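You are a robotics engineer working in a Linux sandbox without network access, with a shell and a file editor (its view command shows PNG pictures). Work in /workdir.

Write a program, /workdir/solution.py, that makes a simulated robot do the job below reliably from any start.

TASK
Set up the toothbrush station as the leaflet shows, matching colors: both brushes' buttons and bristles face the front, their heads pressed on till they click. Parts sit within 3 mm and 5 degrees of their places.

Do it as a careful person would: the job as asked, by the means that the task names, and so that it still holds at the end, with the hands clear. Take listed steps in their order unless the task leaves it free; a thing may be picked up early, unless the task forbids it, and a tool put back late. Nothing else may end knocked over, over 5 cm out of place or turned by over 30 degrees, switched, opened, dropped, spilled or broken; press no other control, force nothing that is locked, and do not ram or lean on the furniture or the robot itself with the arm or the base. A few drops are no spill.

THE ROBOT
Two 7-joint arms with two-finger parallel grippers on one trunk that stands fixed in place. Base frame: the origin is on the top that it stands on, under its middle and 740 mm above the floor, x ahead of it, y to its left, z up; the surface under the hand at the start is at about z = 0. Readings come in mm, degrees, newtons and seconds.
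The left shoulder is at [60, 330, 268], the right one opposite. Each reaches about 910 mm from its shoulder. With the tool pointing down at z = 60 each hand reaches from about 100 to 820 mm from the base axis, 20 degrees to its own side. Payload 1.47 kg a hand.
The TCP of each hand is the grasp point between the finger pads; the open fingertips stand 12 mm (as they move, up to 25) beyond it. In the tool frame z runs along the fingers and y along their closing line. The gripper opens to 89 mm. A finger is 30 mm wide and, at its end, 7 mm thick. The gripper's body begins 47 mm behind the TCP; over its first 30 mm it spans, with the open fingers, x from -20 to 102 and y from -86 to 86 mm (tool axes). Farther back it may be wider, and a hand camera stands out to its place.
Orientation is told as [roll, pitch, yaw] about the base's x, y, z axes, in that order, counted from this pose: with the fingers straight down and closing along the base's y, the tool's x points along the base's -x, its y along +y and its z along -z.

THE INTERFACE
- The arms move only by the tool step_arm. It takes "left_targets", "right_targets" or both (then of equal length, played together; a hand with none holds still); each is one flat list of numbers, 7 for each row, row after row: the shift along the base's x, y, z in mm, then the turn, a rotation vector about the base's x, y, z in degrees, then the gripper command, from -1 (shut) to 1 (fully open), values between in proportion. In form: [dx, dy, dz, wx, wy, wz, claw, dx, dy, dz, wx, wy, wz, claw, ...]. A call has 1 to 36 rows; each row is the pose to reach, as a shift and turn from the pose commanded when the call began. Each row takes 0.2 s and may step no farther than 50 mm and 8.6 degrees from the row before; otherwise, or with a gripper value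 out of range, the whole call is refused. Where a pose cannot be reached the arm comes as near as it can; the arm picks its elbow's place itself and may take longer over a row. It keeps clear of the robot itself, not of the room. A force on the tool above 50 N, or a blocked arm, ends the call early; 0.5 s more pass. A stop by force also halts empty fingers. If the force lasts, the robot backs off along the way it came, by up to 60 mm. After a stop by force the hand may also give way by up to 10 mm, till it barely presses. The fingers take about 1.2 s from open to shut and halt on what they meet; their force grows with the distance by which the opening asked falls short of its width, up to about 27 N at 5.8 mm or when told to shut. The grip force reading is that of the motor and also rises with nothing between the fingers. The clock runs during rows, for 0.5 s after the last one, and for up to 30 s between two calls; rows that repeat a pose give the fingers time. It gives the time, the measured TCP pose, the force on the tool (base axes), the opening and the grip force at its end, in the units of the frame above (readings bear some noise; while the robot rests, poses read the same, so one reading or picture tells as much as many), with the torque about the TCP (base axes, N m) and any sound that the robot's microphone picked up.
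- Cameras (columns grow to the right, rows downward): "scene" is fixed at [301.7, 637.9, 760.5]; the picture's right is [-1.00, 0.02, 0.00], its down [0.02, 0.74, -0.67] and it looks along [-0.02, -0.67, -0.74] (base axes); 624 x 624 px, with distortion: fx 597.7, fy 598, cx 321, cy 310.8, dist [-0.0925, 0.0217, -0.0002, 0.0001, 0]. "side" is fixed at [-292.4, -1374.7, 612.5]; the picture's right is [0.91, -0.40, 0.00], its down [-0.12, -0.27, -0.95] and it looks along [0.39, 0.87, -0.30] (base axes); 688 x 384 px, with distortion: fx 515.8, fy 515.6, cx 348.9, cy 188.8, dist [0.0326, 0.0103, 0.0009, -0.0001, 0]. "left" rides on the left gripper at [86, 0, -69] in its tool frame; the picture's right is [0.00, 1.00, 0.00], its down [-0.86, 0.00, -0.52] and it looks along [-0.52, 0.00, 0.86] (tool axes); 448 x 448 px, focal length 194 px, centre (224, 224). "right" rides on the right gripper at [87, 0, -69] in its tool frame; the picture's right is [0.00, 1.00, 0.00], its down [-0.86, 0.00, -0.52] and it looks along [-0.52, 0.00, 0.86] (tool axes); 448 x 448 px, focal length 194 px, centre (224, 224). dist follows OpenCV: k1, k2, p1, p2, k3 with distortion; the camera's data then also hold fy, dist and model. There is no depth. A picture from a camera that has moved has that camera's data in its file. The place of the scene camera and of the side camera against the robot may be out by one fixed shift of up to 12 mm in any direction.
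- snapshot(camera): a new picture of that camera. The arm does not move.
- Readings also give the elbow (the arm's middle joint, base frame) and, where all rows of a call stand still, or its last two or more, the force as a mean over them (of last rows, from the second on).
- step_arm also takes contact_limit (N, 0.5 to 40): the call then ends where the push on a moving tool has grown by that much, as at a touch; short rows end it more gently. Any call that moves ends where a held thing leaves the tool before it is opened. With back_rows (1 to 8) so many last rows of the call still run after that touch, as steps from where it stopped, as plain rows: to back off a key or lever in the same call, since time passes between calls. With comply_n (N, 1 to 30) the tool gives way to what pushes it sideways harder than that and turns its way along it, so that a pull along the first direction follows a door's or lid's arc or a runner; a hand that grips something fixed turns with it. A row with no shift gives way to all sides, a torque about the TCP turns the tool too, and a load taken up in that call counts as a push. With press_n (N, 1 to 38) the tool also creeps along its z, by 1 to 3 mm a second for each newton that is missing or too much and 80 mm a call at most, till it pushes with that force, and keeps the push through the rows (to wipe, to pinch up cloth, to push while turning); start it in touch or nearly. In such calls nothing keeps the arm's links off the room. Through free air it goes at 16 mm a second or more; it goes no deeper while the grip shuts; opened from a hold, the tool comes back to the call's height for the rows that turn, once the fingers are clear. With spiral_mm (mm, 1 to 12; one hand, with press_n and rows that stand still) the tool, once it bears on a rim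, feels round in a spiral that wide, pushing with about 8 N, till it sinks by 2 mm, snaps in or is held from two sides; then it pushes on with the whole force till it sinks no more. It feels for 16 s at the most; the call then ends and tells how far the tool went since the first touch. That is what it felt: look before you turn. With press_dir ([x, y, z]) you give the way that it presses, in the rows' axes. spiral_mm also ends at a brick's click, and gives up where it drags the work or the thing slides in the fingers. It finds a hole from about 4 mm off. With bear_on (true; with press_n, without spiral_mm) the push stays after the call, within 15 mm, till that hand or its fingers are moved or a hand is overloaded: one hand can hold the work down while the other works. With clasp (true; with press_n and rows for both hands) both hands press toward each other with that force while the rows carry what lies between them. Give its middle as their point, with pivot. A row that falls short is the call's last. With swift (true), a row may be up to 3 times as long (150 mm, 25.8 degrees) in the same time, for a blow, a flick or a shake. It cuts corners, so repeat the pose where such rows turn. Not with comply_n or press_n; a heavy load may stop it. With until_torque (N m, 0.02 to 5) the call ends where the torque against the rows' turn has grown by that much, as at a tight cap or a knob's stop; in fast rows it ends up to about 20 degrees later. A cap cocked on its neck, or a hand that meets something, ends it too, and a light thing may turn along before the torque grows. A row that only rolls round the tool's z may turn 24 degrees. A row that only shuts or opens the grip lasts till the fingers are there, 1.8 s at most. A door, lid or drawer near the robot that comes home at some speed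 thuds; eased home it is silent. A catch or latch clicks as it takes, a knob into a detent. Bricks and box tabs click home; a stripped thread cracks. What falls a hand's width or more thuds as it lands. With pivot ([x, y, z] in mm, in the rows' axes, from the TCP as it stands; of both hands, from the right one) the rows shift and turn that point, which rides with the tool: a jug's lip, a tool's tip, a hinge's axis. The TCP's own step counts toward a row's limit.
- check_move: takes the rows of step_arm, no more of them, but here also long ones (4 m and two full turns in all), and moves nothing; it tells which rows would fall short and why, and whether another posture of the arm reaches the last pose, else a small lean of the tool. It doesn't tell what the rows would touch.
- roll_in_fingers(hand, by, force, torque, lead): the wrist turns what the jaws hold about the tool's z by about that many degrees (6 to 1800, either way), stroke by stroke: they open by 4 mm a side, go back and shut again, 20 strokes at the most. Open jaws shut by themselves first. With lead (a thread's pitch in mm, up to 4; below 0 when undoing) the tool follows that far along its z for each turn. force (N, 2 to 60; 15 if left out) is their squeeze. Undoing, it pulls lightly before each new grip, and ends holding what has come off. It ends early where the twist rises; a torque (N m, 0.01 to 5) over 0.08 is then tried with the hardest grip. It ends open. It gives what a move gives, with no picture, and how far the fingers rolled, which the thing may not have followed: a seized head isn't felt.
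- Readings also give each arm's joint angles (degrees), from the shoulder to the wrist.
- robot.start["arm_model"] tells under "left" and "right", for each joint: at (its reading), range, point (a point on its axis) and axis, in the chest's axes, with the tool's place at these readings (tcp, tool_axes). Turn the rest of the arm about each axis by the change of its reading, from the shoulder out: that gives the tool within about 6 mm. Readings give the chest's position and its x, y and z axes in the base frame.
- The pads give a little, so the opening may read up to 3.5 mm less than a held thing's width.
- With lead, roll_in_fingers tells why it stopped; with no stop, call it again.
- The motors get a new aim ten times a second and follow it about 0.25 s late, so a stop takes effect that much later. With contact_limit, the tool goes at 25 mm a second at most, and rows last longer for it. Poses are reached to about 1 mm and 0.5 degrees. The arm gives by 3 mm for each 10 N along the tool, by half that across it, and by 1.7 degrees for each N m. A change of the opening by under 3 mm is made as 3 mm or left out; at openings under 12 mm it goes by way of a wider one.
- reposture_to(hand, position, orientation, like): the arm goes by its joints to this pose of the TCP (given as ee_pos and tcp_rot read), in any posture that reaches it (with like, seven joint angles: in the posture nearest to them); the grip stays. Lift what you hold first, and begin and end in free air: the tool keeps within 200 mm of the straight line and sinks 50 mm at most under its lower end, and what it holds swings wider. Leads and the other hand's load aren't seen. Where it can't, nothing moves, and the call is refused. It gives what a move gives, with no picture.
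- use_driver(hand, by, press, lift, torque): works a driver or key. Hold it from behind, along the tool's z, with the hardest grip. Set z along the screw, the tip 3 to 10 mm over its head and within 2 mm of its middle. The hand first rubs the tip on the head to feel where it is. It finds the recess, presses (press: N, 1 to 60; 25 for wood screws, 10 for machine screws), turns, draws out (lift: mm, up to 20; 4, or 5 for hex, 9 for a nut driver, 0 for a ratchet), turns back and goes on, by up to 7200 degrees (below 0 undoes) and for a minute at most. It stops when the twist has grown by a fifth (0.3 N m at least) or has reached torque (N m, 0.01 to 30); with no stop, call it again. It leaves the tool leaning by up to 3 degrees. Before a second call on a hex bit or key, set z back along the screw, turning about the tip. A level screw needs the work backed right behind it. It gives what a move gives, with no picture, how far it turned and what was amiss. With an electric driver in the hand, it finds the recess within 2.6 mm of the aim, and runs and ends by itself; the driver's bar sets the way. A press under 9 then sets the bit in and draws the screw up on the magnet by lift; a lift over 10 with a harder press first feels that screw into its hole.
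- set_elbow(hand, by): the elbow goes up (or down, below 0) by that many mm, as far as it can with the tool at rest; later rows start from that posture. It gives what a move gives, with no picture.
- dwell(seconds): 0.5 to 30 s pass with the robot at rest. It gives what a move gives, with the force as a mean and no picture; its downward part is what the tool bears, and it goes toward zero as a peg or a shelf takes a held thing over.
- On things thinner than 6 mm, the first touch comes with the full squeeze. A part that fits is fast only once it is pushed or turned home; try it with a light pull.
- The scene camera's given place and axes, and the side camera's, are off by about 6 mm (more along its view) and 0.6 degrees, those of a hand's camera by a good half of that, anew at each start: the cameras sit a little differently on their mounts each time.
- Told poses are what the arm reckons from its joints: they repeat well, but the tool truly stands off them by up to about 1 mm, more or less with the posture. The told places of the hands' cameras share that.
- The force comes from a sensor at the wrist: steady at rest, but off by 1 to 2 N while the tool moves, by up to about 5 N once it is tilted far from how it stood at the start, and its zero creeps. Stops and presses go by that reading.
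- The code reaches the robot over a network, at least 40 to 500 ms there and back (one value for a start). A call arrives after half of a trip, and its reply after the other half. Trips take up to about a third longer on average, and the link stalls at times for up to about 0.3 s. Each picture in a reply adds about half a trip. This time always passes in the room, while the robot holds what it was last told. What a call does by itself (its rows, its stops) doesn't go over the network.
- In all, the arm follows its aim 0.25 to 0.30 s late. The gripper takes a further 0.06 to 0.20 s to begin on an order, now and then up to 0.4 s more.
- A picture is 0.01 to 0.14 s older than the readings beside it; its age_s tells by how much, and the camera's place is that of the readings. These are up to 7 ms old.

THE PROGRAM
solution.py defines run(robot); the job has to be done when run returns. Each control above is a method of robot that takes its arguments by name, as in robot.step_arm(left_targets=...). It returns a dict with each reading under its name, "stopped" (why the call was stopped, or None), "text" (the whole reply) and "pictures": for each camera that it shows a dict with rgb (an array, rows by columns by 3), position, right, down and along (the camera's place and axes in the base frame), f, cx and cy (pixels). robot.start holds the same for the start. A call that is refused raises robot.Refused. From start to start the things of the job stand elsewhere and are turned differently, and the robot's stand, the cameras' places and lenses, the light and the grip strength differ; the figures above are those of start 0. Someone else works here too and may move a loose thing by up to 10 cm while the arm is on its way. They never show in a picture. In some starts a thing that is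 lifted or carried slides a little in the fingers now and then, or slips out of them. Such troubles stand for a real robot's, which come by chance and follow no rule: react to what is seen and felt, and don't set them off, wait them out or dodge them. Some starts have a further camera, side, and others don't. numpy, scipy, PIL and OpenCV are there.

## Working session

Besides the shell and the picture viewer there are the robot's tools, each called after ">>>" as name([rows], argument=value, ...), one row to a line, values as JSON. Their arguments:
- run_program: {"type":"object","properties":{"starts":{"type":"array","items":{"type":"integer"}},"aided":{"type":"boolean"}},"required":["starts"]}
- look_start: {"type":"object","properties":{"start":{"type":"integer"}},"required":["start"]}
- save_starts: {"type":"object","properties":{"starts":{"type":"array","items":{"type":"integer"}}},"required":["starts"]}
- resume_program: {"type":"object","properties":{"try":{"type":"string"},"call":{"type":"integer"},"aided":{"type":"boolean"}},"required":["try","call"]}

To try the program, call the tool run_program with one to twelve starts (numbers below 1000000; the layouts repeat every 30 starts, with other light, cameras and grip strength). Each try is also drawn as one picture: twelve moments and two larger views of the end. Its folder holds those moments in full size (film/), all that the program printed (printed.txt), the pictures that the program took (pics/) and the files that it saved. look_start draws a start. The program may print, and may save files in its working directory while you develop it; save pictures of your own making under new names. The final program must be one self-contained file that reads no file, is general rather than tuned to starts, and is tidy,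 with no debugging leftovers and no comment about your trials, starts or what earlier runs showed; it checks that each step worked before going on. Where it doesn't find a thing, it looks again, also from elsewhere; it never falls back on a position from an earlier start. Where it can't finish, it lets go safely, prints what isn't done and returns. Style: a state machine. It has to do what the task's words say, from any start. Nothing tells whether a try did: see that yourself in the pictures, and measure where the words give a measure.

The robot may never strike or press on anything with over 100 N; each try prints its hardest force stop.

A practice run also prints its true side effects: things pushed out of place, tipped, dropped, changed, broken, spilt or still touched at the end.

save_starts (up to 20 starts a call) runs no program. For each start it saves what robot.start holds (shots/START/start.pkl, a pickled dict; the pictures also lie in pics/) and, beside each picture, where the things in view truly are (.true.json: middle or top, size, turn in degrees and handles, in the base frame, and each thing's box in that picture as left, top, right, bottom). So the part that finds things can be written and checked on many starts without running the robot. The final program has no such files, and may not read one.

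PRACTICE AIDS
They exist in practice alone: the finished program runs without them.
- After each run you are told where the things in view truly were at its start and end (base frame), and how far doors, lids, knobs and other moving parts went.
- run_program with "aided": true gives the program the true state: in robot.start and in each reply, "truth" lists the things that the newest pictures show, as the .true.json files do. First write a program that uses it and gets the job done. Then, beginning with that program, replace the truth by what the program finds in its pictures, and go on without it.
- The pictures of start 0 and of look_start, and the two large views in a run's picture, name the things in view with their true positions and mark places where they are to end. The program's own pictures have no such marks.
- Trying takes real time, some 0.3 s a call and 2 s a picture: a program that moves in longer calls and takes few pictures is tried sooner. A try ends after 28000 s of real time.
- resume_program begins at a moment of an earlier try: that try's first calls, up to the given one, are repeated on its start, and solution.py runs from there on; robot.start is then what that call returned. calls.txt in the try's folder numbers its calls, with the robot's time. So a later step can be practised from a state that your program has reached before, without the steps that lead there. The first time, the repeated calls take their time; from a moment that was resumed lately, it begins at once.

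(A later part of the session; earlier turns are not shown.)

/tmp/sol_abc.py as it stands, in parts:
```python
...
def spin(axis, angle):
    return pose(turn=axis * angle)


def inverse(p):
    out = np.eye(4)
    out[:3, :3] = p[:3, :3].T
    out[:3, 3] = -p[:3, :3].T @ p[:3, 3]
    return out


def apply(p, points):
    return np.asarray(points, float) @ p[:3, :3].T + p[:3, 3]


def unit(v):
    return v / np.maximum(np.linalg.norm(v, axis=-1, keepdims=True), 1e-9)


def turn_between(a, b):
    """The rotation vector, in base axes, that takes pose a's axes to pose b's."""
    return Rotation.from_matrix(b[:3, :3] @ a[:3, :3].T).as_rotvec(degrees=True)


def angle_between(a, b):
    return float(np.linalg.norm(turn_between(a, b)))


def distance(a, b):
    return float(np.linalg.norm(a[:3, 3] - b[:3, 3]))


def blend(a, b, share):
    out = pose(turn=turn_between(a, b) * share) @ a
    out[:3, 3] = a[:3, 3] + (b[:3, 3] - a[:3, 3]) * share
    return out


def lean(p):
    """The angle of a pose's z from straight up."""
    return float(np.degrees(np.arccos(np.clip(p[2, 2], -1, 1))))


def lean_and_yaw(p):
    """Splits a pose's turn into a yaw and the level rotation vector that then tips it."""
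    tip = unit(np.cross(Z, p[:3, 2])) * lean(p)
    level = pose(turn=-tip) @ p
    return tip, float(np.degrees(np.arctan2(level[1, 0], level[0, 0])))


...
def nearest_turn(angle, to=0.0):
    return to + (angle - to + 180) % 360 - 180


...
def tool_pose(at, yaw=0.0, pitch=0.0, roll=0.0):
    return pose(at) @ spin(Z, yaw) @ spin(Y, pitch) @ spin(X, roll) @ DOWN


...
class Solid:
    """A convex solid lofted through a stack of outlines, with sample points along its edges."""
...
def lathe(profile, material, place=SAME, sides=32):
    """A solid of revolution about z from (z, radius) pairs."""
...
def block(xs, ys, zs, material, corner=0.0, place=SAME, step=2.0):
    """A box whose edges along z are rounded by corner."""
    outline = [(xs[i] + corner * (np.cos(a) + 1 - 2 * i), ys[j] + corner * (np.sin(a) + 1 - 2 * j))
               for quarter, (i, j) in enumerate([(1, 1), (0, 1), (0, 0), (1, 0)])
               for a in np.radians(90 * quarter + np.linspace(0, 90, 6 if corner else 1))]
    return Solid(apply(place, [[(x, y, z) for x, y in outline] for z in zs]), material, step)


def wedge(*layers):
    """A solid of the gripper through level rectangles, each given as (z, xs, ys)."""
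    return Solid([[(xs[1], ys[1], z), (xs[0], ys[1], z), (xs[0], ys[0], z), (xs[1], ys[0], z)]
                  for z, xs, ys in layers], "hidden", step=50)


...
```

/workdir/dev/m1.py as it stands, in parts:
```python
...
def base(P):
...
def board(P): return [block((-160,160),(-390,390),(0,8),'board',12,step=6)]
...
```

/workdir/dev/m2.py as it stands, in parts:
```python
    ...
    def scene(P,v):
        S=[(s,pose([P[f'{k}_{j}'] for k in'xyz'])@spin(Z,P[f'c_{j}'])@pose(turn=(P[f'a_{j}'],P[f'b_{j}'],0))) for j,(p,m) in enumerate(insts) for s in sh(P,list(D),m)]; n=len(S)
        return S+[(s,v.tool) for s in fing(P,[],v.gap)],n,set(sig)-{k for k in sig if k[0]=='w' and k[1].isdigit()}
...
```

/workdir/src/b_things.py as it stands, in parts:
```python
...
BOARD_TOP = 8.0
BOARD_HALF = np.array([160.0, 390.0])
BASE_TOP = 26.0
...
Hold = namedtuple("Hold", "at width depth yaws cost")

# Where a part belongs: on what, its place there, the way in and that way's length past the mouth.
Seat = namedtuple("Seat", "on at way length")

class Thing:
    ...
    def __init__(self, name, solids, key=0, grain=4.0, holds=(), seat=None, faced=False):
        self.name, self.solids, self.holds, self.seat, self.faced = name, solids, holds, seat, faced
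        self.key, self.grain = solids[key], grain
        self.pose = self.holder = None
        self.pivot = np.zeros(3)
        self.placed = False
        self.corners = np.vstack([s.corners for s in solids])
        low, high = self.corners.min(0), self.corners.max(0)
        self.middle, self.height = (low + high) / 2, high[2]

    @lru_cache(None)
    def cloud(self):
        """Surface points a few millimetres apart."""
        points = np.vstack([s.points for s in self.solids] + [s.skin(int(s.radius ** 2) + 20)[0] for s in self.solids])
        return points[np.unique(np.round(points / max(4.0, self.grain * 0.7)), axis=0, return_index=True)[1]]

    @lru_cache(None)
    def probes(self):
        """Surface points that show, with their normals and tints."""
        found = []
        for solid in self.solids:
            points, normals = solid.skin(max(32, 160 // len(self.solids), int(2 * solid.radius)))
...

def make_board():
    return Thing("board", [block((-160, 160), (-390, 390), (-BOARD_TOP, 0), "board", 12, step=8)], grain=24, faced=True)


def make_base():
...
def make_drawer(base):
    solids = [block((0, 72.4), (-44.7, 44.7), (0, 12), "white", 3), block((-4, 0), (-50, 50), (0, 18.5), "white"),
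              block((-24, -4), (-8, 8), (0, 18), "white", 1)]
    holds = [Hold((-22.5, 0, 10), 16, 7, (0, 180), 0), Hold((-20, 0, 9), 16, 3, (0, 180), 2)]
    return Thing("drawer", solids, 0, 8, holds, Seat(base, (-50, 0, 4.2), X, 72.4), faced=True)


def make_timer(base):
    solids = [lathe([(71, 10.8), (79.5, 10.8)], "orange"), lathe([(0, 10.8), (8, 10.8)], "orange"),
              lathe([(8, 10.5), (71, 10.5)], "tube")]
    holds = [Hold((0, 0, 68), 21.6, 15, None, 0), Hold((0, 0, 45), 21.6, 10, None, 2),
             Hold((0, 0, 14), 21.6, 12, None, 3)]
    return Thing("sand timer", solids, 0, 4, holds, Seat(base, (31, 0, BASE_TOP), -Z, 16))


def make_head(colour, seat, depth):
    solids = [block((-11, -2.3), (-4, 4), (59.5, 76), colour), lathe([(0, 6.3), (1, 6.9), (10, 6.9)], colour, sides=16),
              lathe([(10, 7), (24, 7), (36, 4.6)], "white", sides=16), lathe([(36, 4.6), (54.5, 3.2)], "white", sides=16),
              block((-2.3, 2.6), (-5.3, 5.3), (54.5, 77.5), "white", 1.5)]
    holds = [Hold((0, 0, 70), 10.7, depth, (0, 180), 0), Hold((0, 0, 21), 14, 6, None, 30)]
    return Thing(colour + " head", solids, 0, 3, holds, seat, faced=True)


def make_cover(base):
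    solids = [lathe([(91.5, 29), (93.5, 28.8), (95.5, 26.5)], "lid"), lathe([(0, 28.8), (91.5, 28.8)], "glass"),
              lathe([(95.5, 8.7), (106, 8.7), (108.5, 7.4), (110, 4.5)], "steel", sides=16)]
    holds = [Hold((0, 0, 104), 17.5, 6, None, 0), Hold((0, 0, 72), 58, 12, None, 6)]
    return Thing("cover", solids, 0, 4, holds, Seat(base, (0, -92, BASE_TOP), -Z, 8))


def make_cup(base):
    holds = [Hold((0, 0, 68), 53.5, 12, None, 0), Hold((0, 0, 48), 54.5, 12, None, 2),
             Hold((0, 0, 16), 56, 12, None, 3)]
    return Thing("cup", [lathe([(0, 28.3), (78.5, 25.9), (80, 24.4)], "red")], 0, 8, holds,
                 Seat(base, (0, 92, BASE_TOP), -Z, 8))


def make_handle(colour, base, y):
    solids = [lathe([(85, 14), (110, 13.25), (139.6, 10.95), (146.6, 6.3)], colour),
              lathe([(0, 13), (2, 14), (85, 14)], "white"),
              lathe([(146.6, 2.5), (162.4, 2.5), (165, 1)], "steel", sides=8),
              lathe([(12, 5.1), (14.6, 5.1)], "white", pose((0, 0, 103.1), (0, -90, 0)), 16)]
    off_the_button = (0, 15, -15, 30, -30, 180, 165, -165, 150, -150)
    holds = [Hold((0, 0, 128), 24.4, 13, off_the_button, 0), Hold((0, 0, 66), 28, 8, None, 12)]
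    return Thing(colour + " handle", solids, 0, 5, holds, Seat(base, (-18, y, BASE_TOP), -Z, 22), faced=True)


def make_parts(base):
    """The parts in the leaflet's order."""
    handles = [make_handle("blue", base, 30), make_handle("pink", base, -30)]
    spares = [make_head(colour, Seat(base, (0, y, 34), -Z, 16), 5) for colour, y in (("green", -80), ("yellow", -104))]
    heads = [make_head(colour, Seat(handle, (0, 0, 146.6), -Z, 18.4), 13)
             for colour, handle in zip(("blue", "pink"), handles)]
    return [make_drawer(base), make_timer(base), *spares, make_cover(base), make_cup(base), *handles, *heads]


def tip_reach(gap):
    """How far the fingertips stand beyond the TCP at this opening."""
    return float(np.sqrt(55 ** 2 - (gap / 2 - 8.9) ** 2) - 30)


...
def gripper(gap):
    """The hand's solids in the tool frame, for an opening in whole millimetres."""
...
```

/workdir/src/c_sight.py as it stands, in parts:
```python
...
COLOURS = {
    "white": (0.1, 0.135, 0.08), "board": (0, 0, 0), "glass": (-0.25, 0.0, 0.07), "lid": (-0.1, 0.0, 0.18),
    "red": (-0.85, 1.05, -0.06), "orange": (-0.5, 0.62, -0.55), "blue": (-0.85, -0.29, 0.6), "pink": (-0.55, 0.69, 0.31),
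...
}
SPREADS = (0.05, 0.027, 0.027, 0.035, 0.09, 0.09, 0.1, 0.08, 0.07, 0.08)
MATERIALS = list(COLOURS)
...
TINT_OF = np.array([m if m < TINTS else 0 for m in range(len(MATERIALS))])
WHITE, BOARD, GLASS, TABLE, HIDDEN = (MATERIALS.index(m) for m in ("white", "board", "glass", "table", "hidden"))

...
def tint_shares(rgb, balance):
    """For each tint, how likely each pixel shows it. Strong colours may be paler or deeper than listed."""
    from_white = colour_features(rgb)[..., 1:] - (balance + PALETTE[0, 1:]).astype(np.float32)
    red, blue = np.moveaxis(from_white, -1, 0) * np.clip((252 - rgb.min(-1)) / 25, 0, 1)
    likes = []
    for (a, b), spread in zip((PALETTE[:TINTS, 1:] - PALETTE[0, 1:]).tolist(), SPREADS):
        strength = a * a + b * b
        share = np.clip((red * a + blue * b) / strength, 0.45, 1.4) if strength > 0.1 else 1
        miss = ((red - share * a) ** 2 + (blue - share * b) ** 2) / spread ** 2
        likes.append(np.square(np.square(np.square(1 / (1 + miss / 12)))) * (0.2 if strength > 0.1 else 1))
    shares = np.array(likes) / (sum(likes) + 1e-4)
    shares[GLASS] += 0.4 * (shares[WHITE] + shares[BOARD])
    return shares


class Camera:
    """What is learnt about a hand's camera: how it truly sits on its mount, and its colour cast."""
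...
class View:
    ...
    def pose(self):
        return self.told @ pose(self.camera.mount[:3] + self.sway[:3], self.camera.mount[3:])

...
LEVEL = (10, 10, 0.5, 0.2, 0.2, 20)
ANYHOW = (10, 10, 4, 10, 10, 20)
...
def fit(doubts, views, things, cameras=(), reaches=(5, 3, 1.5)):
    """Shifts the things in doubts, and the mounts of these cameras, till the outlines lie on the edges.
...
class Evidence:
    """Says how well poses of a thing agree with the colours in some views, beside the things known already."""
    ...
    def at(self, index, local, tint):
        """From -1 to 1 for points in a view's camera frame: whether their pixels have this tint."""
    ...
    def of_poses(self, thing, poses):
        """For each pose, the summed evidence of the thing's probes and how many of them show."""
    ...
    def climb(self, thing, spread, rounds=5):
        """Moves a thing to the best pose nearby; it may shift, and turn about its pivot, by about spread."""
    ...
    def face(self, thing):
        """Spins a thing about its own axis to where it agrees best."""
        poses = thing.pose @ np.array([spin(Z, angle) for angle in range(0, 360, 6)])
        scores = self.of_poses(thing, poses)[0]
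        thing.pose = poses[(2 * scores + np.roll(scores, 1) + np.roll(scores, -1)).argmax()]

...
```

View /tmp/m.png

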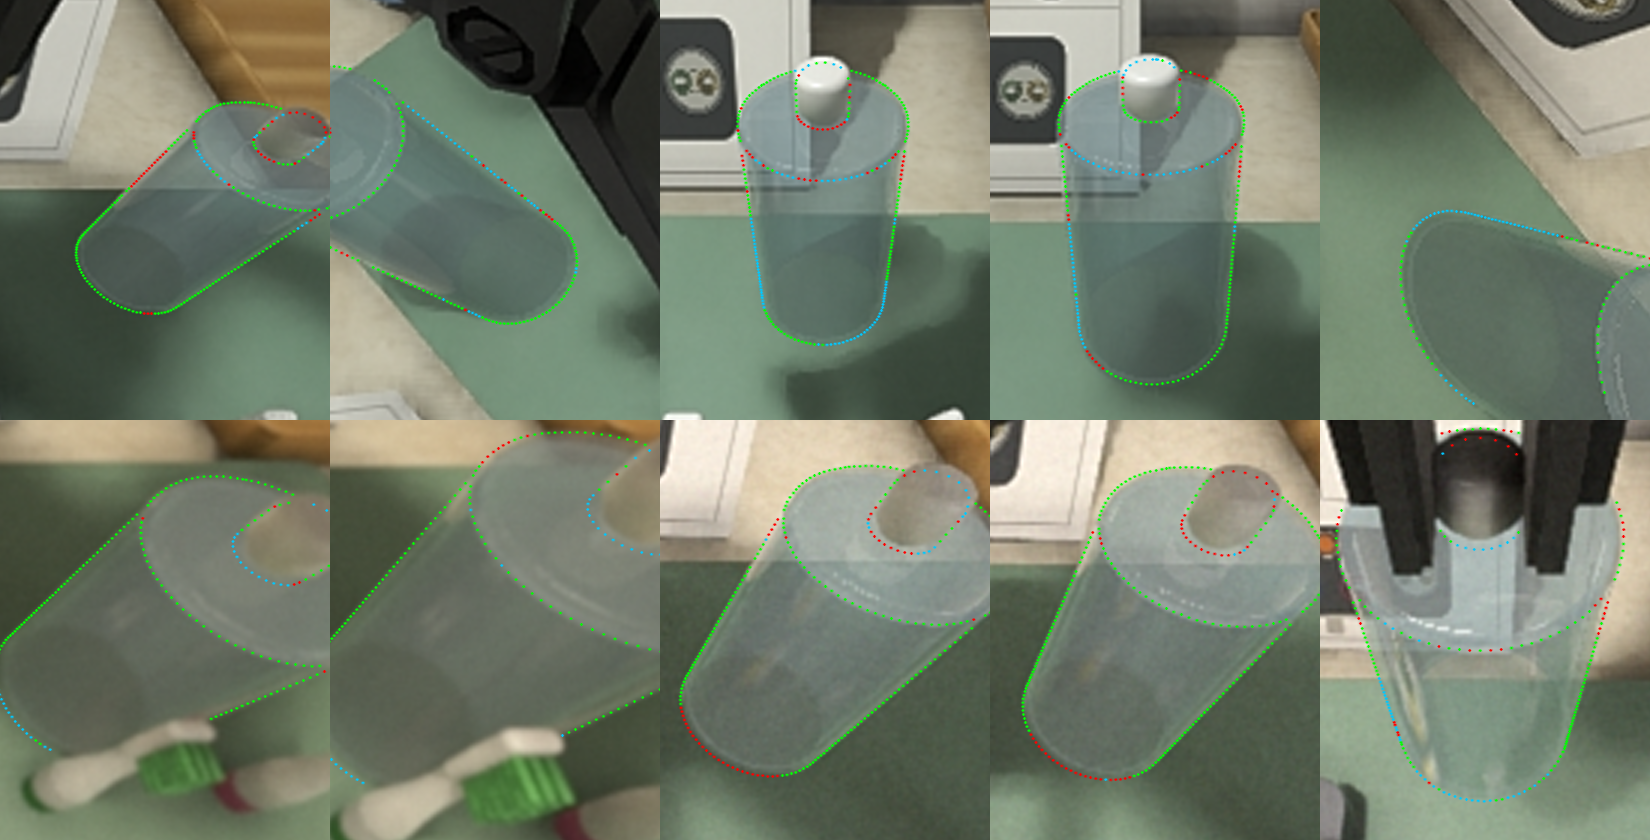

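```bash
cd /workdir; python - <<'E'
p='src/c_sight.py'; s=open(p).read()
s=s.replace('"glass": (-0.25, 0.0, 0.07), "lid": (-0.1, 0.0, 0.18)','"glass": (-0.25, 0.0, 0.06), "lid": (-0.1, 0.05, 0.125)').replace("0.027, 0.035, 0.09","0.027, 0.03, 0.09")
s=s.replace("    shares[GLASS] += 0.4 * (shares[WHITE] + shares[BOARD])\n","    shares[[GLASS, LID]] = shares[GLASS] + shares[LID] + 0.35 * shares[WHITE]\n    shares[GLASS] += 0.25 * shares[BOARD]\n")
s=s.replace('''WHITE, BOARD, GLASS, TABLE, HIDDEN = (MATERIALS.index(m) for m in ("white", "board", "glass", "table", "hidden"))''','''WHITE, BOARD, GLASS, LID, TABLE, HIDDEN = map(MATERIALS.index, ("white", "board", "glass", "lid", "table", "hidden"))''')
open(p,'w').write(s)

p='src/b_things.py'; s=open(p).read()
def rep(a,b,n=1):
    global s
    assert s.count(a)==n,(a,s.count(a)); s=s.replace(a,b)
rep('(110, 4.5)], "steel"','(110, 4.5)], "white"')
rep('''# Where a part belongs: on what, its place there, the way in and that way's length past the mouth.
Seat = namedtuple("Seat", "on at way length")''','''# Where a part belongs: on what, its place there, the way in, that way's length past the mouth, and from
# how far out the part starts along it.
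Seat = namedtuple("Seat", "on at way length hover")''')
rep("Seat(base, (-50, 0, 4.2), X, 72.4)","Seat(base, (-50, 0, 6), X, 72.4, 90)")
rep("Seat(base, (31, 0, BASE_TOP), -Z, 16)","Seat(base, (31, 0, BASE_TOP), -Z, 16, 46)")
rep("Seat(base, (0, -92, BASE_TOP), -Z, 8)","Seat(base, (0, -92, BASE_TOP), -Z, 8, 110)")
rep("Seat(base, (0, 92, BASE_TOP), -Z, 8)","Seat(base, (0, 92, BASE_TOP), -Z, 8, 36)")
rep("Seat(base, (-18, y, BASE_TOP), -Z, 22)","Seat(base, (-18, y, BASE_TOP), -Z, 22, 50)")
rep("Seat(base, (0, y, 34), -Z, 16)","Seat(base, (0, y, 34), -Z, 16, 42)")
rep("Seat(handle, (0, 0, 146.6), -Z, 18.4)","Seat(handle, (0, 0, 146.6), -Z, 18.4, 44)")
rep('''    off_the_button = (0, 15, -15, 30, -30, 180, 165, -165, 150, -150)
    holds = [Hold((0, 0, 128), 24.4, 13, off_the_button, 0), Hold((0, 0, 66), 28, 8, None, 12)]''','''    holds = [Hold((0, 0, 128), 24.4, 13, (0, 15, -15, 30, -30), 0),
             Hold((0, 0, 128), 24.4, 13, (180, 165, -165, 150, -150), 14), Hold((0, 0, 66), 28, 8, None, 14)]''')
rep('''    handles = [make_handle("blue", base, 30), make_handle("pink", base, -30)]
    spares = [make_head(colour, Seat(base, (0, y, 34), -Z, 16, 42), 5) for colour, y in (("green", -80), ("yellow", -104))]
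    heads = [make_head(colour, Seat(handle, (0, 0, 146.6), -Z, 18.4, 44), 13)
             for colour, handle in zip(("blue", "pink"), handles)]
    return [make_drawer(base), make_timer(base), *spares, make_cover(base), make_cup(base), *handles, *heads]''','''    pink, blue = make_handle("pink", base, -30), make_handle("blue", base, 30)
    spares = [make_head(colour, Seat(base, (0, y, 34), -Z, 16, 42), 5)
              for colour, y in (("green", -80), ("yellow", -104))]
    heads = [make_head(colour, Seat(handle, (0, 0, 146.6), -Z, 18.4, 44), 13)
             for colour, handle in (("blue", blue), ("pink", pink))]
    return [make_drawer(base), make_timer(base), *spares, make_cover(base), make_cup(base), pink, blue, *heads]''')
rep("Hold((0, 0, 21), 14, 6, None, 30)","Hold((0, 0, 16), 14, 6, None, 20)")
rep('''        self.pose = self.holder = None
        self.pivot = np.zeros(3)
        self.placed = False
        self.corners = np.vstack([s.corners for s in solids])
        low, high = self.corners.min(0), self.corners.max(0)
        self.middle, self.height = (low + high) / 2, high[2]
''','''        self.corners = np.vstack([s.corners for s in solids])
        self.low, self.high = self.corners.min(0), self.corners.max(0)
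        self.middle = self.pivot = (self.low + self.high) / 2
        self.pose = self.holder = None
        self.placed = False

    @property
    def clicks(self):
        """Whether it is a push fit on another part."""
        return self.seat.on.seat is not None

    @property
    def centre(self):
        return apply(self.pose, self.middle)
''')
rep('''def make_board():''','''def make_walls(board):
    """What stands round the board and is kept clear of: the table, the leaflet, and what lies past either end."""
    x, y = BOARD_HALF
    walls = [wedge((-100, (-900, 900), (-900, 900)), (-BOARD_TOP, (-900, 900), (-900, 900))),
             wedge((-100, (-x, x), (-y, y)), (0, (-x, x), (-y, y))),
             wedge((-BOARD_TOP, (x + 16, x + 400), (-260, 260)), (265, (x + 150, x + 400), (-260, 260)))]
    walls += [wedge((-BOARD_TOP, (-x, x + 400), sorted((side * (y + 12), side * 900))),
                    (80, (-x, x + 400), sorted((side * (y + 70), side * 900)))) for side in (1, -1)]
    return [Solid(apply(board.pose, wall.rings), "hidden", step=500) for wall in walls]


def make_board():''')
open(p,'w').write(s)
E
cat > src/d_scene.py <<'E'


# ---------------------------------------------------------------------- where things are

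# How far a held part may be off in the tool frame: as it was gripped, and after sliding between the pads.
GRIPPED = (1, 0.3, 0.7, 0.7, 2.5, 3)
SLID = (4, 0.3, 6, 0.7, 8, 5)
# How far the base, and a part that stands in its seat, may be from where they were seen last.
STEADY = (1.5, 1.5, 0.6, 0.1, 0.1, 0.5)
SEATED = (2, 2, 0.5, 1, 1, 4)

# How far a part is from its seat: short of it along the way in, beside that way, leaning and spun.
Offset = namedtuple("Offset", "short beside lean spun")


def square(centre, half):
    return centre[:2] - half, centre[:2] + half


class Scene:
    """The board, the base and the parts, each with its pose once it has been found."""

    def __init__(self):
        self.board, self.base = make_board(), make_base()
        self.parts = make_parts(self.base)
        self.last_seen = {}

    def known(self, *but):
        return [t for t in (self.board, self.base, *self.parts) if t.pose is not None and t not in but]

    def missing(self):
        """The things to be looked for, the largest first."""
        return sorted((t for t in (self.base, *self.parts) if t.pose is None and not t.placed),
                      key=lambda t: -t.key.radius)

    def floor(self, point):
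        """The height of what a thing at this place stands on."""
        if self.base.pose is not None and (abs(apply(inverse(self.base.pose), point)[:2]) < (50, 130)).all():
            return self.base.pose[2, 3] + BASE_TOP
        return BOARD_TOP * (abs(apply(inverse(self.board.pose), point)[:2]) < BOARD_HALF).all()

    def seat_pose(self, part):
        """Where a part belongs, facing the base's front."""
        return pose(apply(part.seat.on.pose, part.seat.at)) @ pose(-self.base.pose[:3, 3]) @ self.base.pose

    def offset(self, part, place):
        local = inverse(self.seat_pose(part)) @ place
        short = -local[:3, 3] @ part.seat.way
        return Offset(short, np.linalg.norm(local[:3, 3] + short * part.seat.way), lean(local),
                      abs(lean_and_yaw(local)[1]) * part.faced)

    def is_engaged(self, part):
        """Whether a part has begun to enter its seat."""
        if part.seat.on.pose is None:
            return False
        off = self.offset(part, part.pose)
        return -4 < off.short < part.seat.length - 2 and off.beside < 5 and off.lean < 7

    def forget(self, thing):
        """Drops a thing's pose. Parts that are seated keep theirs, and follow once the base is found again."""
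        self.last_seen[thing] = thing.pose
        thing.pose, thing.holder, thing.placed, thing.pivot = None, None, False, thing.middle

    def carry_along(self, before):
        """Moves the seated parts as the base has moved from this pose."""
        for part in self.parts:
            if part.placed:
                part.pose = self.base.pose @ inverse(before) @ part.pose

    def find_board(self, views):
        self.board.pose, evidence = pose((350, 0, BOARD_TOP)), Evidence(views, [])
        for spread in (90, 40):
            evidence.climb(self.board, (spread, spread, 0, 0, 0, spread / 20), 6)
        if fit({self.board: LEVEL}, views, [self.board], reaches=(12, 8, 5, 3))[self.board].share < 0.15:
            self.board.pose = None

    def calibrate(self, views, things):
        """Fits the cameras' mounts together with these things."""
        cameras = list({view.camera: None for view in views})
        doubts = {thing: LEVEL if lean(thing.pose) < 1 else ANYHOW for thing in things}
        fit(doubts, views, self.known(), cameras, (8, 5, 3, 2, 1.5))

    def refine(self, thing, views, doubt, reaches=(5, 3, 1.5)):
        """Fits one thing and says how well it matches, leaving the views as they were."""
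        sways = [view.sway for view in views]
        match = fit({thing: doubt}, views, self.known(), reaches=reaches)[thing]
        for view, sway in zip(views, sways):
            view.sway = sway
        return match

    def settle(self, thing, views, evidence, floor):
        """Improves a guess at a thing's pose and gives its match. What nearly stands is taken to stand."""
        grain, standing = thing.grain, lean(thing.pose) < 1
        evidence.climb(thing, (grain, grain, 0, 0, 0, 8 * thing.faced) if standing else (grain, grain, 4, 10, 10, 10))
        if thing.faced and thing.key.radius < 40:
            evidence.face(thing)
        if thing is not self.base and (len(views) > 2 or not standing):
            match = self.refine(thing, views, ANYHOW, (6, 4, 3, 2))
            rise = np.radians(lean(thing.pose)) * np.ptp(thing.corners[:, :2], axis=0).max()
            if rise > 3.5 or abs(thing.pose[2, 3] - floor) > 5:
                return match
            thing.pose = pose((*thing.centre[:2], floor), Z * lean_and_yaw(thing.pose)[1]) @ pose(-thing.middle * (1, 1, 0))
        return self.refine(thing, views, LEVEL, (6, 3, 1.5))

    def locate(self, thing, views, area):
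        """Looks for a thing in an area: standing on the board first, then in every way that it can rest."""
        evidence = Evidence(views, self.known(thing))
        rests = [[(BOARD_TOP + 0.5, 0)]]
        if thing.seat:
            top = BOARD_TOP + BASE_TOP
            rests.append([(BOARD_TOP, 90), (BOARD_TOP, 180), (0, 0), (0, 90), (top, 0), (top, 90)])
        best, found = 0, None
        for ways in rests:
            guesses = [(score, floor, guess) for floor, tilt in ways
                       for score, guess in evidence.guesses(thing, area, floor, tilt, 2)]
            if thing.seat and thing.seat.on.pose is not None:
                seat = self.seat_pose(thing)
                guesses.append((evidence.of_poses(thing, seat[None])[0][0], seat[2, 3], seat))
            for _, floor, thing.pose in sorted(guesses, key=lambda guess: -guess[0])[:len(ways) // 2 + 2]:
                match = self.settle(thing, views, evidence, floor)
                agreement = evidence.agreement(thing)
                if match.share > 0.4 and match.length > 40 and agreement > -0.1 and match.share + agreement > best:
                    best, found = match.share + agreement, thing.pose
            if best > 0.85:
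                break
        thing.pose = found
        if found is not None and not thing.faced:
            way = np.degrees(np.arctan2(found[1, 2], found[0, 2])) * (lean(found) > 1)
            thing.pose = pose(found[:3, 3]) @ spin(Z, way) @ spin(Y, lean(found))
        if found is not None and thing is self.base and thing in self.last_seen:
            self.carry_along(self.last_seen[thing])
        return found is not None

    def notice_moves(self, view, *but):
        """Forgets each loose part, and the base, if the view shows that it is no longer where it was."""
        evidence = Evidence([view], self.known())
        for thing in self.known(self.board, *but):
            total, count = evidence.of_poses(thing, thing.pose[None])
            if not thing.placed and not thing.holder and count[0] > 25 and total[0] < -0.6 * count[0]:
                self.forget(thing)

    def follow_base(self, view):
        """Measures the base afresh; False, and it is forgotten, if the view doesn't show it there."""
        before = self.base.pose
        match = self.refine(self.base, [view], STEADY, (6, 3, 1.5))
        if match.length > 150 and match.share < 0.35:
            self.base.pose = before
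            self.forget(self.base)
            return False
        self.carry_along(before)
        return True

    def measure_held(self, part, view):
        """Measures how a part sits between the fingers; False if the view doesn't show it there."""
        gripped, evidence = part.pose, Evidence([view], self.known(part))
        best, found = 0, gripped
        for spread, handicap in ((None, 0), ((4, 0, 6, 0, 6, 5), 0.1), ((10, 0, 14, 0, 30, 10), 0.2)):
            part.pose = gripped
            if spread:
                evidence.climb(part, spread, 6)
            match = self.refine(part, [view], SLID if spread else GRIPPED, (4, 2.5, 1.5))
            score = match.share + 0.5 * evidence.agreement(part) - handicap
            if match.share > 0.35 and score > best:
                best, found = score, part.pose
        part.pose = found
        return best > 0
E
cat > src/e_arms.py <<'E'


# ---------------------------------------------------------------------- the arms

WIDE_OPEN = 88.8
ROWS_A_CALL = 36


class Halted(Exception):
    """A move through free air ended before its goal."""


def rows_through(start, path, stride):
    """Poses along a path, no farther apart than one row may go."""
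    rows = []
    for goal in path:
        count = int(np.ceil(max(distance(start, goal) / stride, angle_between(start, goal) / 8, 1)))
        rows += [blend(start, goal, (i + 1) / count) for i in range(count)]
        start = goal
    return rows


class Arm:
    """One arm with its gripper and camera. It keeps track of the pose that is commanded: its aim."""

    def __init__(self, robot, readings, name, side):
        self.robot, self.readings, self.name, self.side = robot, readings, name, side
        self.shoulder = np.add(readings["chest position"], readings["arm_model"][name]["point"][1])
        self.camera = Camera()
        self.aim, self.opening = self.tool, self.gap

    @property
    def tool(self):
        roll, pitch, yaw = self.readings[self.name + "_tcp_rot"]
        return tool_pose(self.readings[self.name + "_ee_pos"], yaw, pitch, roll)

    @property
    def gap(self):
        return self.readings[self.name + "_finger_gap"]

    def posture(self, tool):
        """For a tool pose: its tip, its yaw without wrapping, how far the wrist is wound, and the arm's stretch."""
        tip, yaw = lean_and_yaw(tool @ DOWN)
        to_wrist = apply(tool, (0, 0, -246.8)) - self.shoulder
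        bearing = np.degrees(np.arctan2(to_wrist[1], to_wrist[0]))
        winding = nearest_turn(self.side * (yaw - bearing), 165)
        across = to_wrist - tool[:3, 2] * (to_wrist @ tool[:3, 2])
        return tip, bearing + self.side * winding, winding, np.linalg.norm(to_wrist - 76 * unit(across))

    def strain(self, tool):
        """How hard a tool pose is for this arm; inf if it is out of reach."""
        tip, _, winding, stretch = self.posture(tool)
        if not 145 < stretch < 635:
            return np.inf
        return (np.linalg.norm(tip) / 8 + max(0, 12 - winding, winding - 320) / 3
                + max(0, 200 - stretch, stretch - 480) / 15)

    def sweep(self, start, goal, present=False):
        """Poses from start to goal, with the wrist turning the way that its range allows."""
        (tip0, yaw0, winding, _), (tip1, yaw1, _, _) = self.posture(start), self.posture(goal)
        if present:
            wound = self.readings[self.name + "_joint angles"][6] + 180
            yaw0 += self.side * (nearest_turn(winding, wound) - winding)
        count = int(max(distance(start, goal) / 25, abs(yaw1 - yaw0) / 7, np.linalg.norm(tip1 - tip0) / 7)) + 1
        return [pose(start[:3, 3] * (1 - s) + goal[:3, 3] * s, tip0 * (1 - s) + tip1 * s)
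                @ spin(Z, yaw0 * (1 - s) + yaw1 * s) @ DOWN for s in np.linspace(0, 1, count + 1)]

    def targets(self, rows):
        claw = float(np.clip(2 * self.opening / WIDE_OPEN - 1, -1, 1))
        flat = [float(v) for row in rows for v in (*(row - self.aim)[:3, 3], *turn_between(self.aim, row), claw)]
        return {self.name + "_targets": flat}

    def reaches(self, rows):
        """Whether the robot expects to reach each of these poses in turn."""
        try:
            return "fall short" not in self.robot.check_move(**self.targets(rows))["text"]
        except self.robot.Refused:
            return False

    def play(self, rows, **options):
        reply = self.robot.step_arm(**self.targets(rows), **options)
        self.readings.update(reply)
        self.aim = rows[-1]
        return reply

    def move(self, path, stride=40):
        """Goes along a path through free air."""
        rows = rows_through(self.aim, path + path[-1:], stride)
        while rows:
            count = next((i for i, row in enumerate(rows) if i == ROWS_A_CALL or angle_between(self.aim, row) > 165), None)
            stopped = self.play(rows[:count])["stopped"]
            rows = rows[count:] if count else []
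            if stopped or distance(self.aim, self.tool) > 5 or angle_between(self.aim, self.tool) > 4:
                self.aim = self.tool
                raise Halted
        self.aim = blend(self.aim, self.tool, np.clip(distance(self.aim, self.tool) / 2, 0.3, 1))

    def push(self, goal, limit):
        """Goes straight toward goal till the push has grown by limit newtons, and gives the reply."""
        start, way = self.aim, (goal - self.aim)[:3, 3]
        reply = self.play(rows_through(start, [goal], max(4, np.linalg.norm(way) / 34)), contact_limit=limit)
        if reply["stopped"]:
            self.aim = blend(start, goal, (self.tool - start)[:3, 3] @ way / (way @ way))
        elif distance(self.aim, self.tool) > 3 + 0.3 * limit:
            self.aim = self.tool
        return reply

    def set_opening(self, opening):
        self.opening = opening
        self.play([self.aim])

    def lift_elbow(self):
        height = self.readings[self.name + "_elbow"][2]
        if height < 380:
            try:
                self.readings.update(self.robot.set_elbow(hand=self.name, by=480 - height))
            except self.robot.Refused:
                pass
E
cat > src/f_plan.py <<'E'


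# ---------------------------------------------------------------------- planning

PITCHES = (0, *(sign * pitch for pitch in (10, 20, 30, 45, 60, 75, 90, 105, 120, 135) for sign in (1, -1)))
STEEPEST = 62
AMPLE = 25.0

# Where a part is to go: its pose there, the way in and the distances of a Seat, and a cost.
Goal = namedtuple("Goal", "pose way length hover cost")

# How an arm takes a part and brings it to a goal: the tool's pose in the part's frame, the opening before
# and after, the spin of a round part on the way, and how far short of the goal it is let go.
Plan = namedtuple("Plan", "arm part hold grip opening goal spin release short")


class Shape:
    """What moves with a tool: the gripper at some opening and, as a box, a part that it holds."""

    def __init__(self, opening, part=None, held=None, hand=True):
        solids = list(gripper(round(opening))) if hand else []
        if part:
            solids.append(block(*zip(part.low, part.high), "hidden", place=held, step=50))
        self.normals, self.offsets = np.vstack([s.normals for s in solids]), np.concatenate([s.offsets for s in solids])
        self.starts = np.cumsum([0] + [len(s.offsets) for s in solids[:-1]])
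        self.points = np.vstack([points for s in solids for points in (s.corners, s.points)])
        self.low, self.high = self.points.min(0) - AMPLE, self.points.max(0) + AMPLE

    def clearance(self, tools, cloud, walls=(), enough=0.0):
        """The least gap, over these tool poses, to a cloud of points and to walls. It gives up below enough."""
        least = AMPLE
        for tool in tools:
            local = apply(inverse(tool), cloud)
            local = local[((local > self.low) & (local < self.high)).all(1)]
            if len(local):
                least = min(least, np.maximum.reduceat(local @ self.normals.T - self.offsets, self.starts, 1).min())
            points = apply(tool, self.points)
            least = min([least] + [wall.room(points).min() for wall in walls])
            if least < enough:
                break
        return least


bare_hand = lru_cache(None)(Shape)


@lru_cache(None)
def grips(part):
    """Each way to hold a part: the hold, the tool's pose in the part's frame and a cost."""
    return [(hold, pose(hold.at) @ spin(Z, yaw) @ spin(Y, pitch) @ DOWN @ pose(Z * (hold.depth - tip_reach(hold.width))),
             hold.cost + abs(nearest_turn(2 * yaw)) / 40 * part.faced + abs(pitch) / (8 if pitch > 0 else 12))
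            for hold in part.holds for yaw in hold.yaws or range(0, 360, 15) for pitch in PITCHES]


def backed(tool, by):
    return tool @ pose(-Z * by)


def raised(tool, by):
    return pose(Z * by) @ tool


def bite(part, grip, opening):
    """How far the fingertips go past the part's nearest point."""
    return tip_reach(opening) - apply(inverse(grip), part.corners)[:, 2].min()


def look_distance(part, grip, opening):
    """From how far back the hand looks at a part before it takes it."""
    return max(75, bite(part, grip, opening) + 45)


def crowding(clearance):
    return max(0, 9 - clearance)


class Planner:
    """Chooses grips and paths that keep clear of all that is known."""

    def __init__(self, scene, arms):
        self.scene, self.arms = scene, arms
        self.failures = Counter()

    def cloud(self, things):
        return np.vstack([np.zeros((0, 3))] + [apply(t.pose, t.cloud()) for t in things
                                               if t is not self.scene.board and not t.holder])

    @cached_property
    def walls(self):
        return make_walls(self.scene.board)

    @cached_property
    def posts(self):
        """The arms' own feet and the mast between them."""
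        posts = [lathe([(0, 72), (260, 72)], "hidden", pose(arm.shoulder * (1, 1, 0)), 12) for arm in self.arms]
        return posts + [block((-60, 100), (-45, 45), (0, 130), "hidden", step=500)]

    def route(self, arm, goal, lowest):
        """A path from where the arm is: up, across at the lowest height that is clear, and down to the goal."""
        held = next((part for part in self.scene.parts if part.holder is arm), None)
        shape = Shape(max(arm.gap, arm.opening), held, held and held.pose)
        cloud, sweep, best = self.cloud(self.scene.known()), arm.sweep(arm.aim, goal, present=True), None
        for height in np.arange(max(lowest, min(arm.aim[2, 3], goal[2, 3])), 460, 15):
            path = [raised(tool, max(0, height - tool[2, 3])) for tool in sweep]
            clearance = shape.clearance(path, cloud, self.walls, best[0] if best else 0)
            if best is None or clearance > best[0]:
                best = clearance if np.isfinite([arm.strain(tool) for tool in path]).all() else min(clearance, 5), path
            if best[0] > 20:
                break
        path = best[1] if best else sweep
        return [path[0], *path, path[-1], goal]

    def seat_goals(self, part):
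        seat = part.seat
        return [Goal(self.scene.seat_pose(part), self.scene.base.pose[:3, :3] @ seat.way, seat.length, seat.hover, 0)]

    def free_goals(self, part, near, turn=SAME):
        """Free places on the board to set a part down, turned like this, the nearest first."""
        grid = np.array([(x, y, 0) for x in range(-120, 121, 20) for y in range(-340, 341, 20)])
        spots = apply(self.scene.board.pose, grid)
        lane = apply(self.scene.base.pose, [(x, y, 0) for x in (-90, -130) for y in (-50, 0, 50)])
        taken = np.vstack([self.cloud(self.scene.known(part))[::5], lane])[:, :2]
        room = np.linalg.norm(spots[:, None, :2] - taken, axis=2).min(1) - np.ptp(apply(turn, part.corners)[:, :2], axis=0).max() / 2
        costs = np.where(room > 25, np.maximum(0, 70 - room) / 3 + np.linalg.norm(spots - near, axis=1) / 40, np.inf)
        rest = pose((*-apply(turn, part.middle)[:2], 0.5 - apply(turn, part.corners)[:, 2].min())) @ turn
        goals = []
        while len(goals) < 4 and np.isfinite(costs).any():
            best = costs.argmin()
            goals.append(Goal(pose(spots[best]) @ rest, -Z, 0, 25, costs[best]))
            costs[np.linalg.norm(spots - spots[best], axis=1) < 70] = np.inf
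        return goals

    def takings(self, part):
        """Each way for an arm to come at a part as it rests, with a cost."""
        floor = self.scene.floor(part.centre)
        for hold, grip, cost in grips(part):
            tool = part.pose @ grip
            if tool[2, 2] > -np.cos(np.radians(STEEPEST)) or abs(tool[2, 1]) > 0.3:
                continue
            tips = [(x, y * (hold.width / 2 + 14), tip_reach(hold.width)) for x in (-15, 15) for y in (-1, 1)]
            lowest, height = apply(tool, tips)[:, 2].min(), apply(part.pose, hold.at)[2]
            if lowest < floor + 2.5:
                tool, lowest = raised(tool, floor + 2.5 - lowest), floor + 2.5
            lever = abs(hold.at[2] - part.middle[2]) * np.sin(np.radians(lean(part.pose)))
            if lowest < height - 2:
                for arm in self.arms:
                    total = cost + 0.3 * lever + 30 * abs(tool[2, 1]) + arm.strain(tool) + self.failures[part, arm, hold]
                    yield total, Plan(arm, part, hold, inverse(part.pose) @ tool, *[None] * 5)

    def openings(self, plan, cloud):
        """The taking with the opening that keeps best clear of all else, if one does."""
        tool, options = plan.part.pose @ plan.grip, []
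        for margin, cost in ((16, 0), (9, 3)):
            opening = min(plan.hold.width + margin, WIDE_OPEN)
            way = [backed(tool, by) for by in np.arange(0, look_distance(plan.part, plan.grip, opening), 12)]
            clearance = bare_hand(round(opening)).clearance(way, cloud, enough=2.5)
            if clearance >= 2.5 and self.fits(plan, opening, way):
                options.append((cost + crowding(clearance), plan._replace(opening=opening)))
        lift = [raised(tool, by) for by in range(0, 200, 20)]
        if options and bare_hand(round(plan.hold.width)).clearance(lift, cloud, enough=2) >= 2:
            yield min(options, key=lambda option: option[0])

    def fits(self, plan, opening, way):
        """Whether the open hand passes the part itself, the walls and the robot's own feet."""
        own = apply(plan.part.pose, plan.part.cloud())
        return bare_hand(round(opening)).clearance(way[:1], own, self.walls + self.posts, 1) >= 1

    def bringings(self, plan, goals):
        """The plan with each goal and each spin that the part may have there, with a cost."""
        part, arm = plan.part, plan.arm
        start = arm.posture(arm.aim if part.holder else part.pose @ plan.grip)[1]
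        for goal in goals:
            spins = range(0, 360, 15 if goal.length else 30) if not (part.faced and goal.length) else [0]
            for angle in spins:
                tool = goal.pose @ spin(Z, angle) @ plan.grip
                if tool[2, 2] < -np.cos(np.radians(STEEPEST)):
                    yaw = arm.posture(tool)[1]
                    facing = abs(nearest_turn(angle if part.faced else yaw)) / 45
                    yield goal.cost + arm.strain(tool) + abs(yaw - start) / 60 + facing, plan._replace(goal=goal, spin=angle)

    def releases(self, plan, cloud):
        """The plan with the way of letting go that keeps best clear of all else, if one does."""
        goal, width = plan.goal, plan.hold.width
        seated = goal.pose @ spin(Z, plan.spin) @ plan.grip
        drops = goal.way[2] < -0.9 and not plan.part.clicks
        for margin, short, cost in ((14, 0, 0), (8, 0, 1), (4.5, 0, 3), (4.5, 4, 5), (4.5, 8, 6)):
            if short and not (drops and short < goal.length - 6):
                return
            tool = pose(-goal.way * short) @ seated
            way_in = [pose(-goal.way * out) @ tool for out in np.arange(0, goal.hover + 20, 15)]
            way_out = [backed(tool, by) for by in range(0, 80, 15)]
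            clearance = bare_hand(round(width + margin)).clearance(way_out, cloud, self.walls, 1.5)
            if clearance >= 1.5 and bare_hand(round(width)).clearance(way_in, cloud, self.walls, 1.5) >= 1.5:
                yield cost + crowding(clearance) / 2, plan._replace(release=min(width + margin, WIDE_OPEN), short=short)
                return

    def is_in_reach(self, plan):
        arm, part = plan.arm, plan.part
        end = plan.goal.pose @ spin(Z, plan.spin) @ plan.grip
        hover, rows, start = pose(-plan.goal.way * plan.goal.hover) @ end, [], arm.aim
        if not part.holder:
            tool = part.pose @ plan.grip
            look = backed(tool, look_distance(part, plan.grip, plan.opening))
            rows, start = arm.sweep(arm.aim, raised(look, 80), present=True)[6::6] + [look, tool], tool
        across = arm.sweep(raised(start, 100), raised(hover, 50), present=bool(part.holder))
        return arm.reaches(rows + across[::6] + [hover, end])

    def plan(self, part, goals, limit, held=None):
        """The best plan that costs no more than limit, or None. With held, that plan's grip is kept."""
        cloud, order, checks, released = self.cloud(self.scene.known(part)), itertools.count(), 0, {}
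        queue = [(cost, next(order), 0, plan) for cost, plan in self.takings(part)] if not held else [(0, -1, 1, held)]
        heapq.heapify(queue)
        while queue and queue[0][0] <= limit and checks < 12:
            cost, _, stage, plan = heapq.heappop(queue)
            if stage == 0:
                onward = self.openings(plan, cloud)
            elif stage == 1:
                onward = self.bringings(plan, goals)
            elif stage == 2:
                key = np.round(plan.goal.pose @ spin(Z, plan.spin) @ plan.grip + 1e-4, 2).tobytes(), plan.hold
                if key not in released:
                    released[key] = [(more, done.release, done.short) for more, done in self.releases(plan, cloud)]
                onward = [(more, plan._replace(release=release, short=short)) for more, release, short in released[key]]
            elif self.is_in_reach(plan):
                return plan
            else:
                onward, checks = [], checks + 1
            for more, further in onward:
                heapq.heappush(queue, (cost + more, next(order), stage + 1, further))
        return None

    def in_the_way(self, part):
        """The loose parts that stand near a part or near its way into the seat, the nearest first."""
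        seat, box = part.seat, Shape(0, part, SAME, hand=False)
        way_in = [self.scene.seat_pose(part) @ pose(-seat.way * out) for out in np.arange(0, seat.hover + 20, 15)]
        gaps = {}
        for other in self.scene.known(part, self.scene.board, self.scene.base):
            if not other.placed:
                cloud = self.cloud([other])
                gaps[other] = (box.clearance(way_in, cloud) - AMPLE * 0.6,
                               min(np.linalg.norm(cloud - at, axis=1).min() for at in (part.centre, way_in[0][:3, 3])))
        return ([other for other, (gap, _) in gaps.items() if gap < 0],
                sorted((other for other, (_, gap) in gaps.items() if gap < 90), key=lambda other: gaps[other][1]))

    def next_step(self, part):
        """A plan that seats a part or, failing that, one that makes it easier: it or a neighbour is set elsewhere."""
        blocking, near = self.in_the_way(part)
        def aside(thing, turn=SAME):
            return thing, self.free_goals(thing, thing.centre, turn), 90
        def options():
            yield from map(aside, blocking)
            yield part, self.seat_goals(part), 30
            if lean(part.pose) > 20:
                yield aside(part)
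            yield from map(aside, near)
            yield part, self.seat_goals(part), 90
            yield aside(part, SAME if lean(part.pose) < 120 else spin(Y, 90))
        return next(filter(None, (self.plan(*option) for option in options())), None)
E
```

```text
(no output)
```

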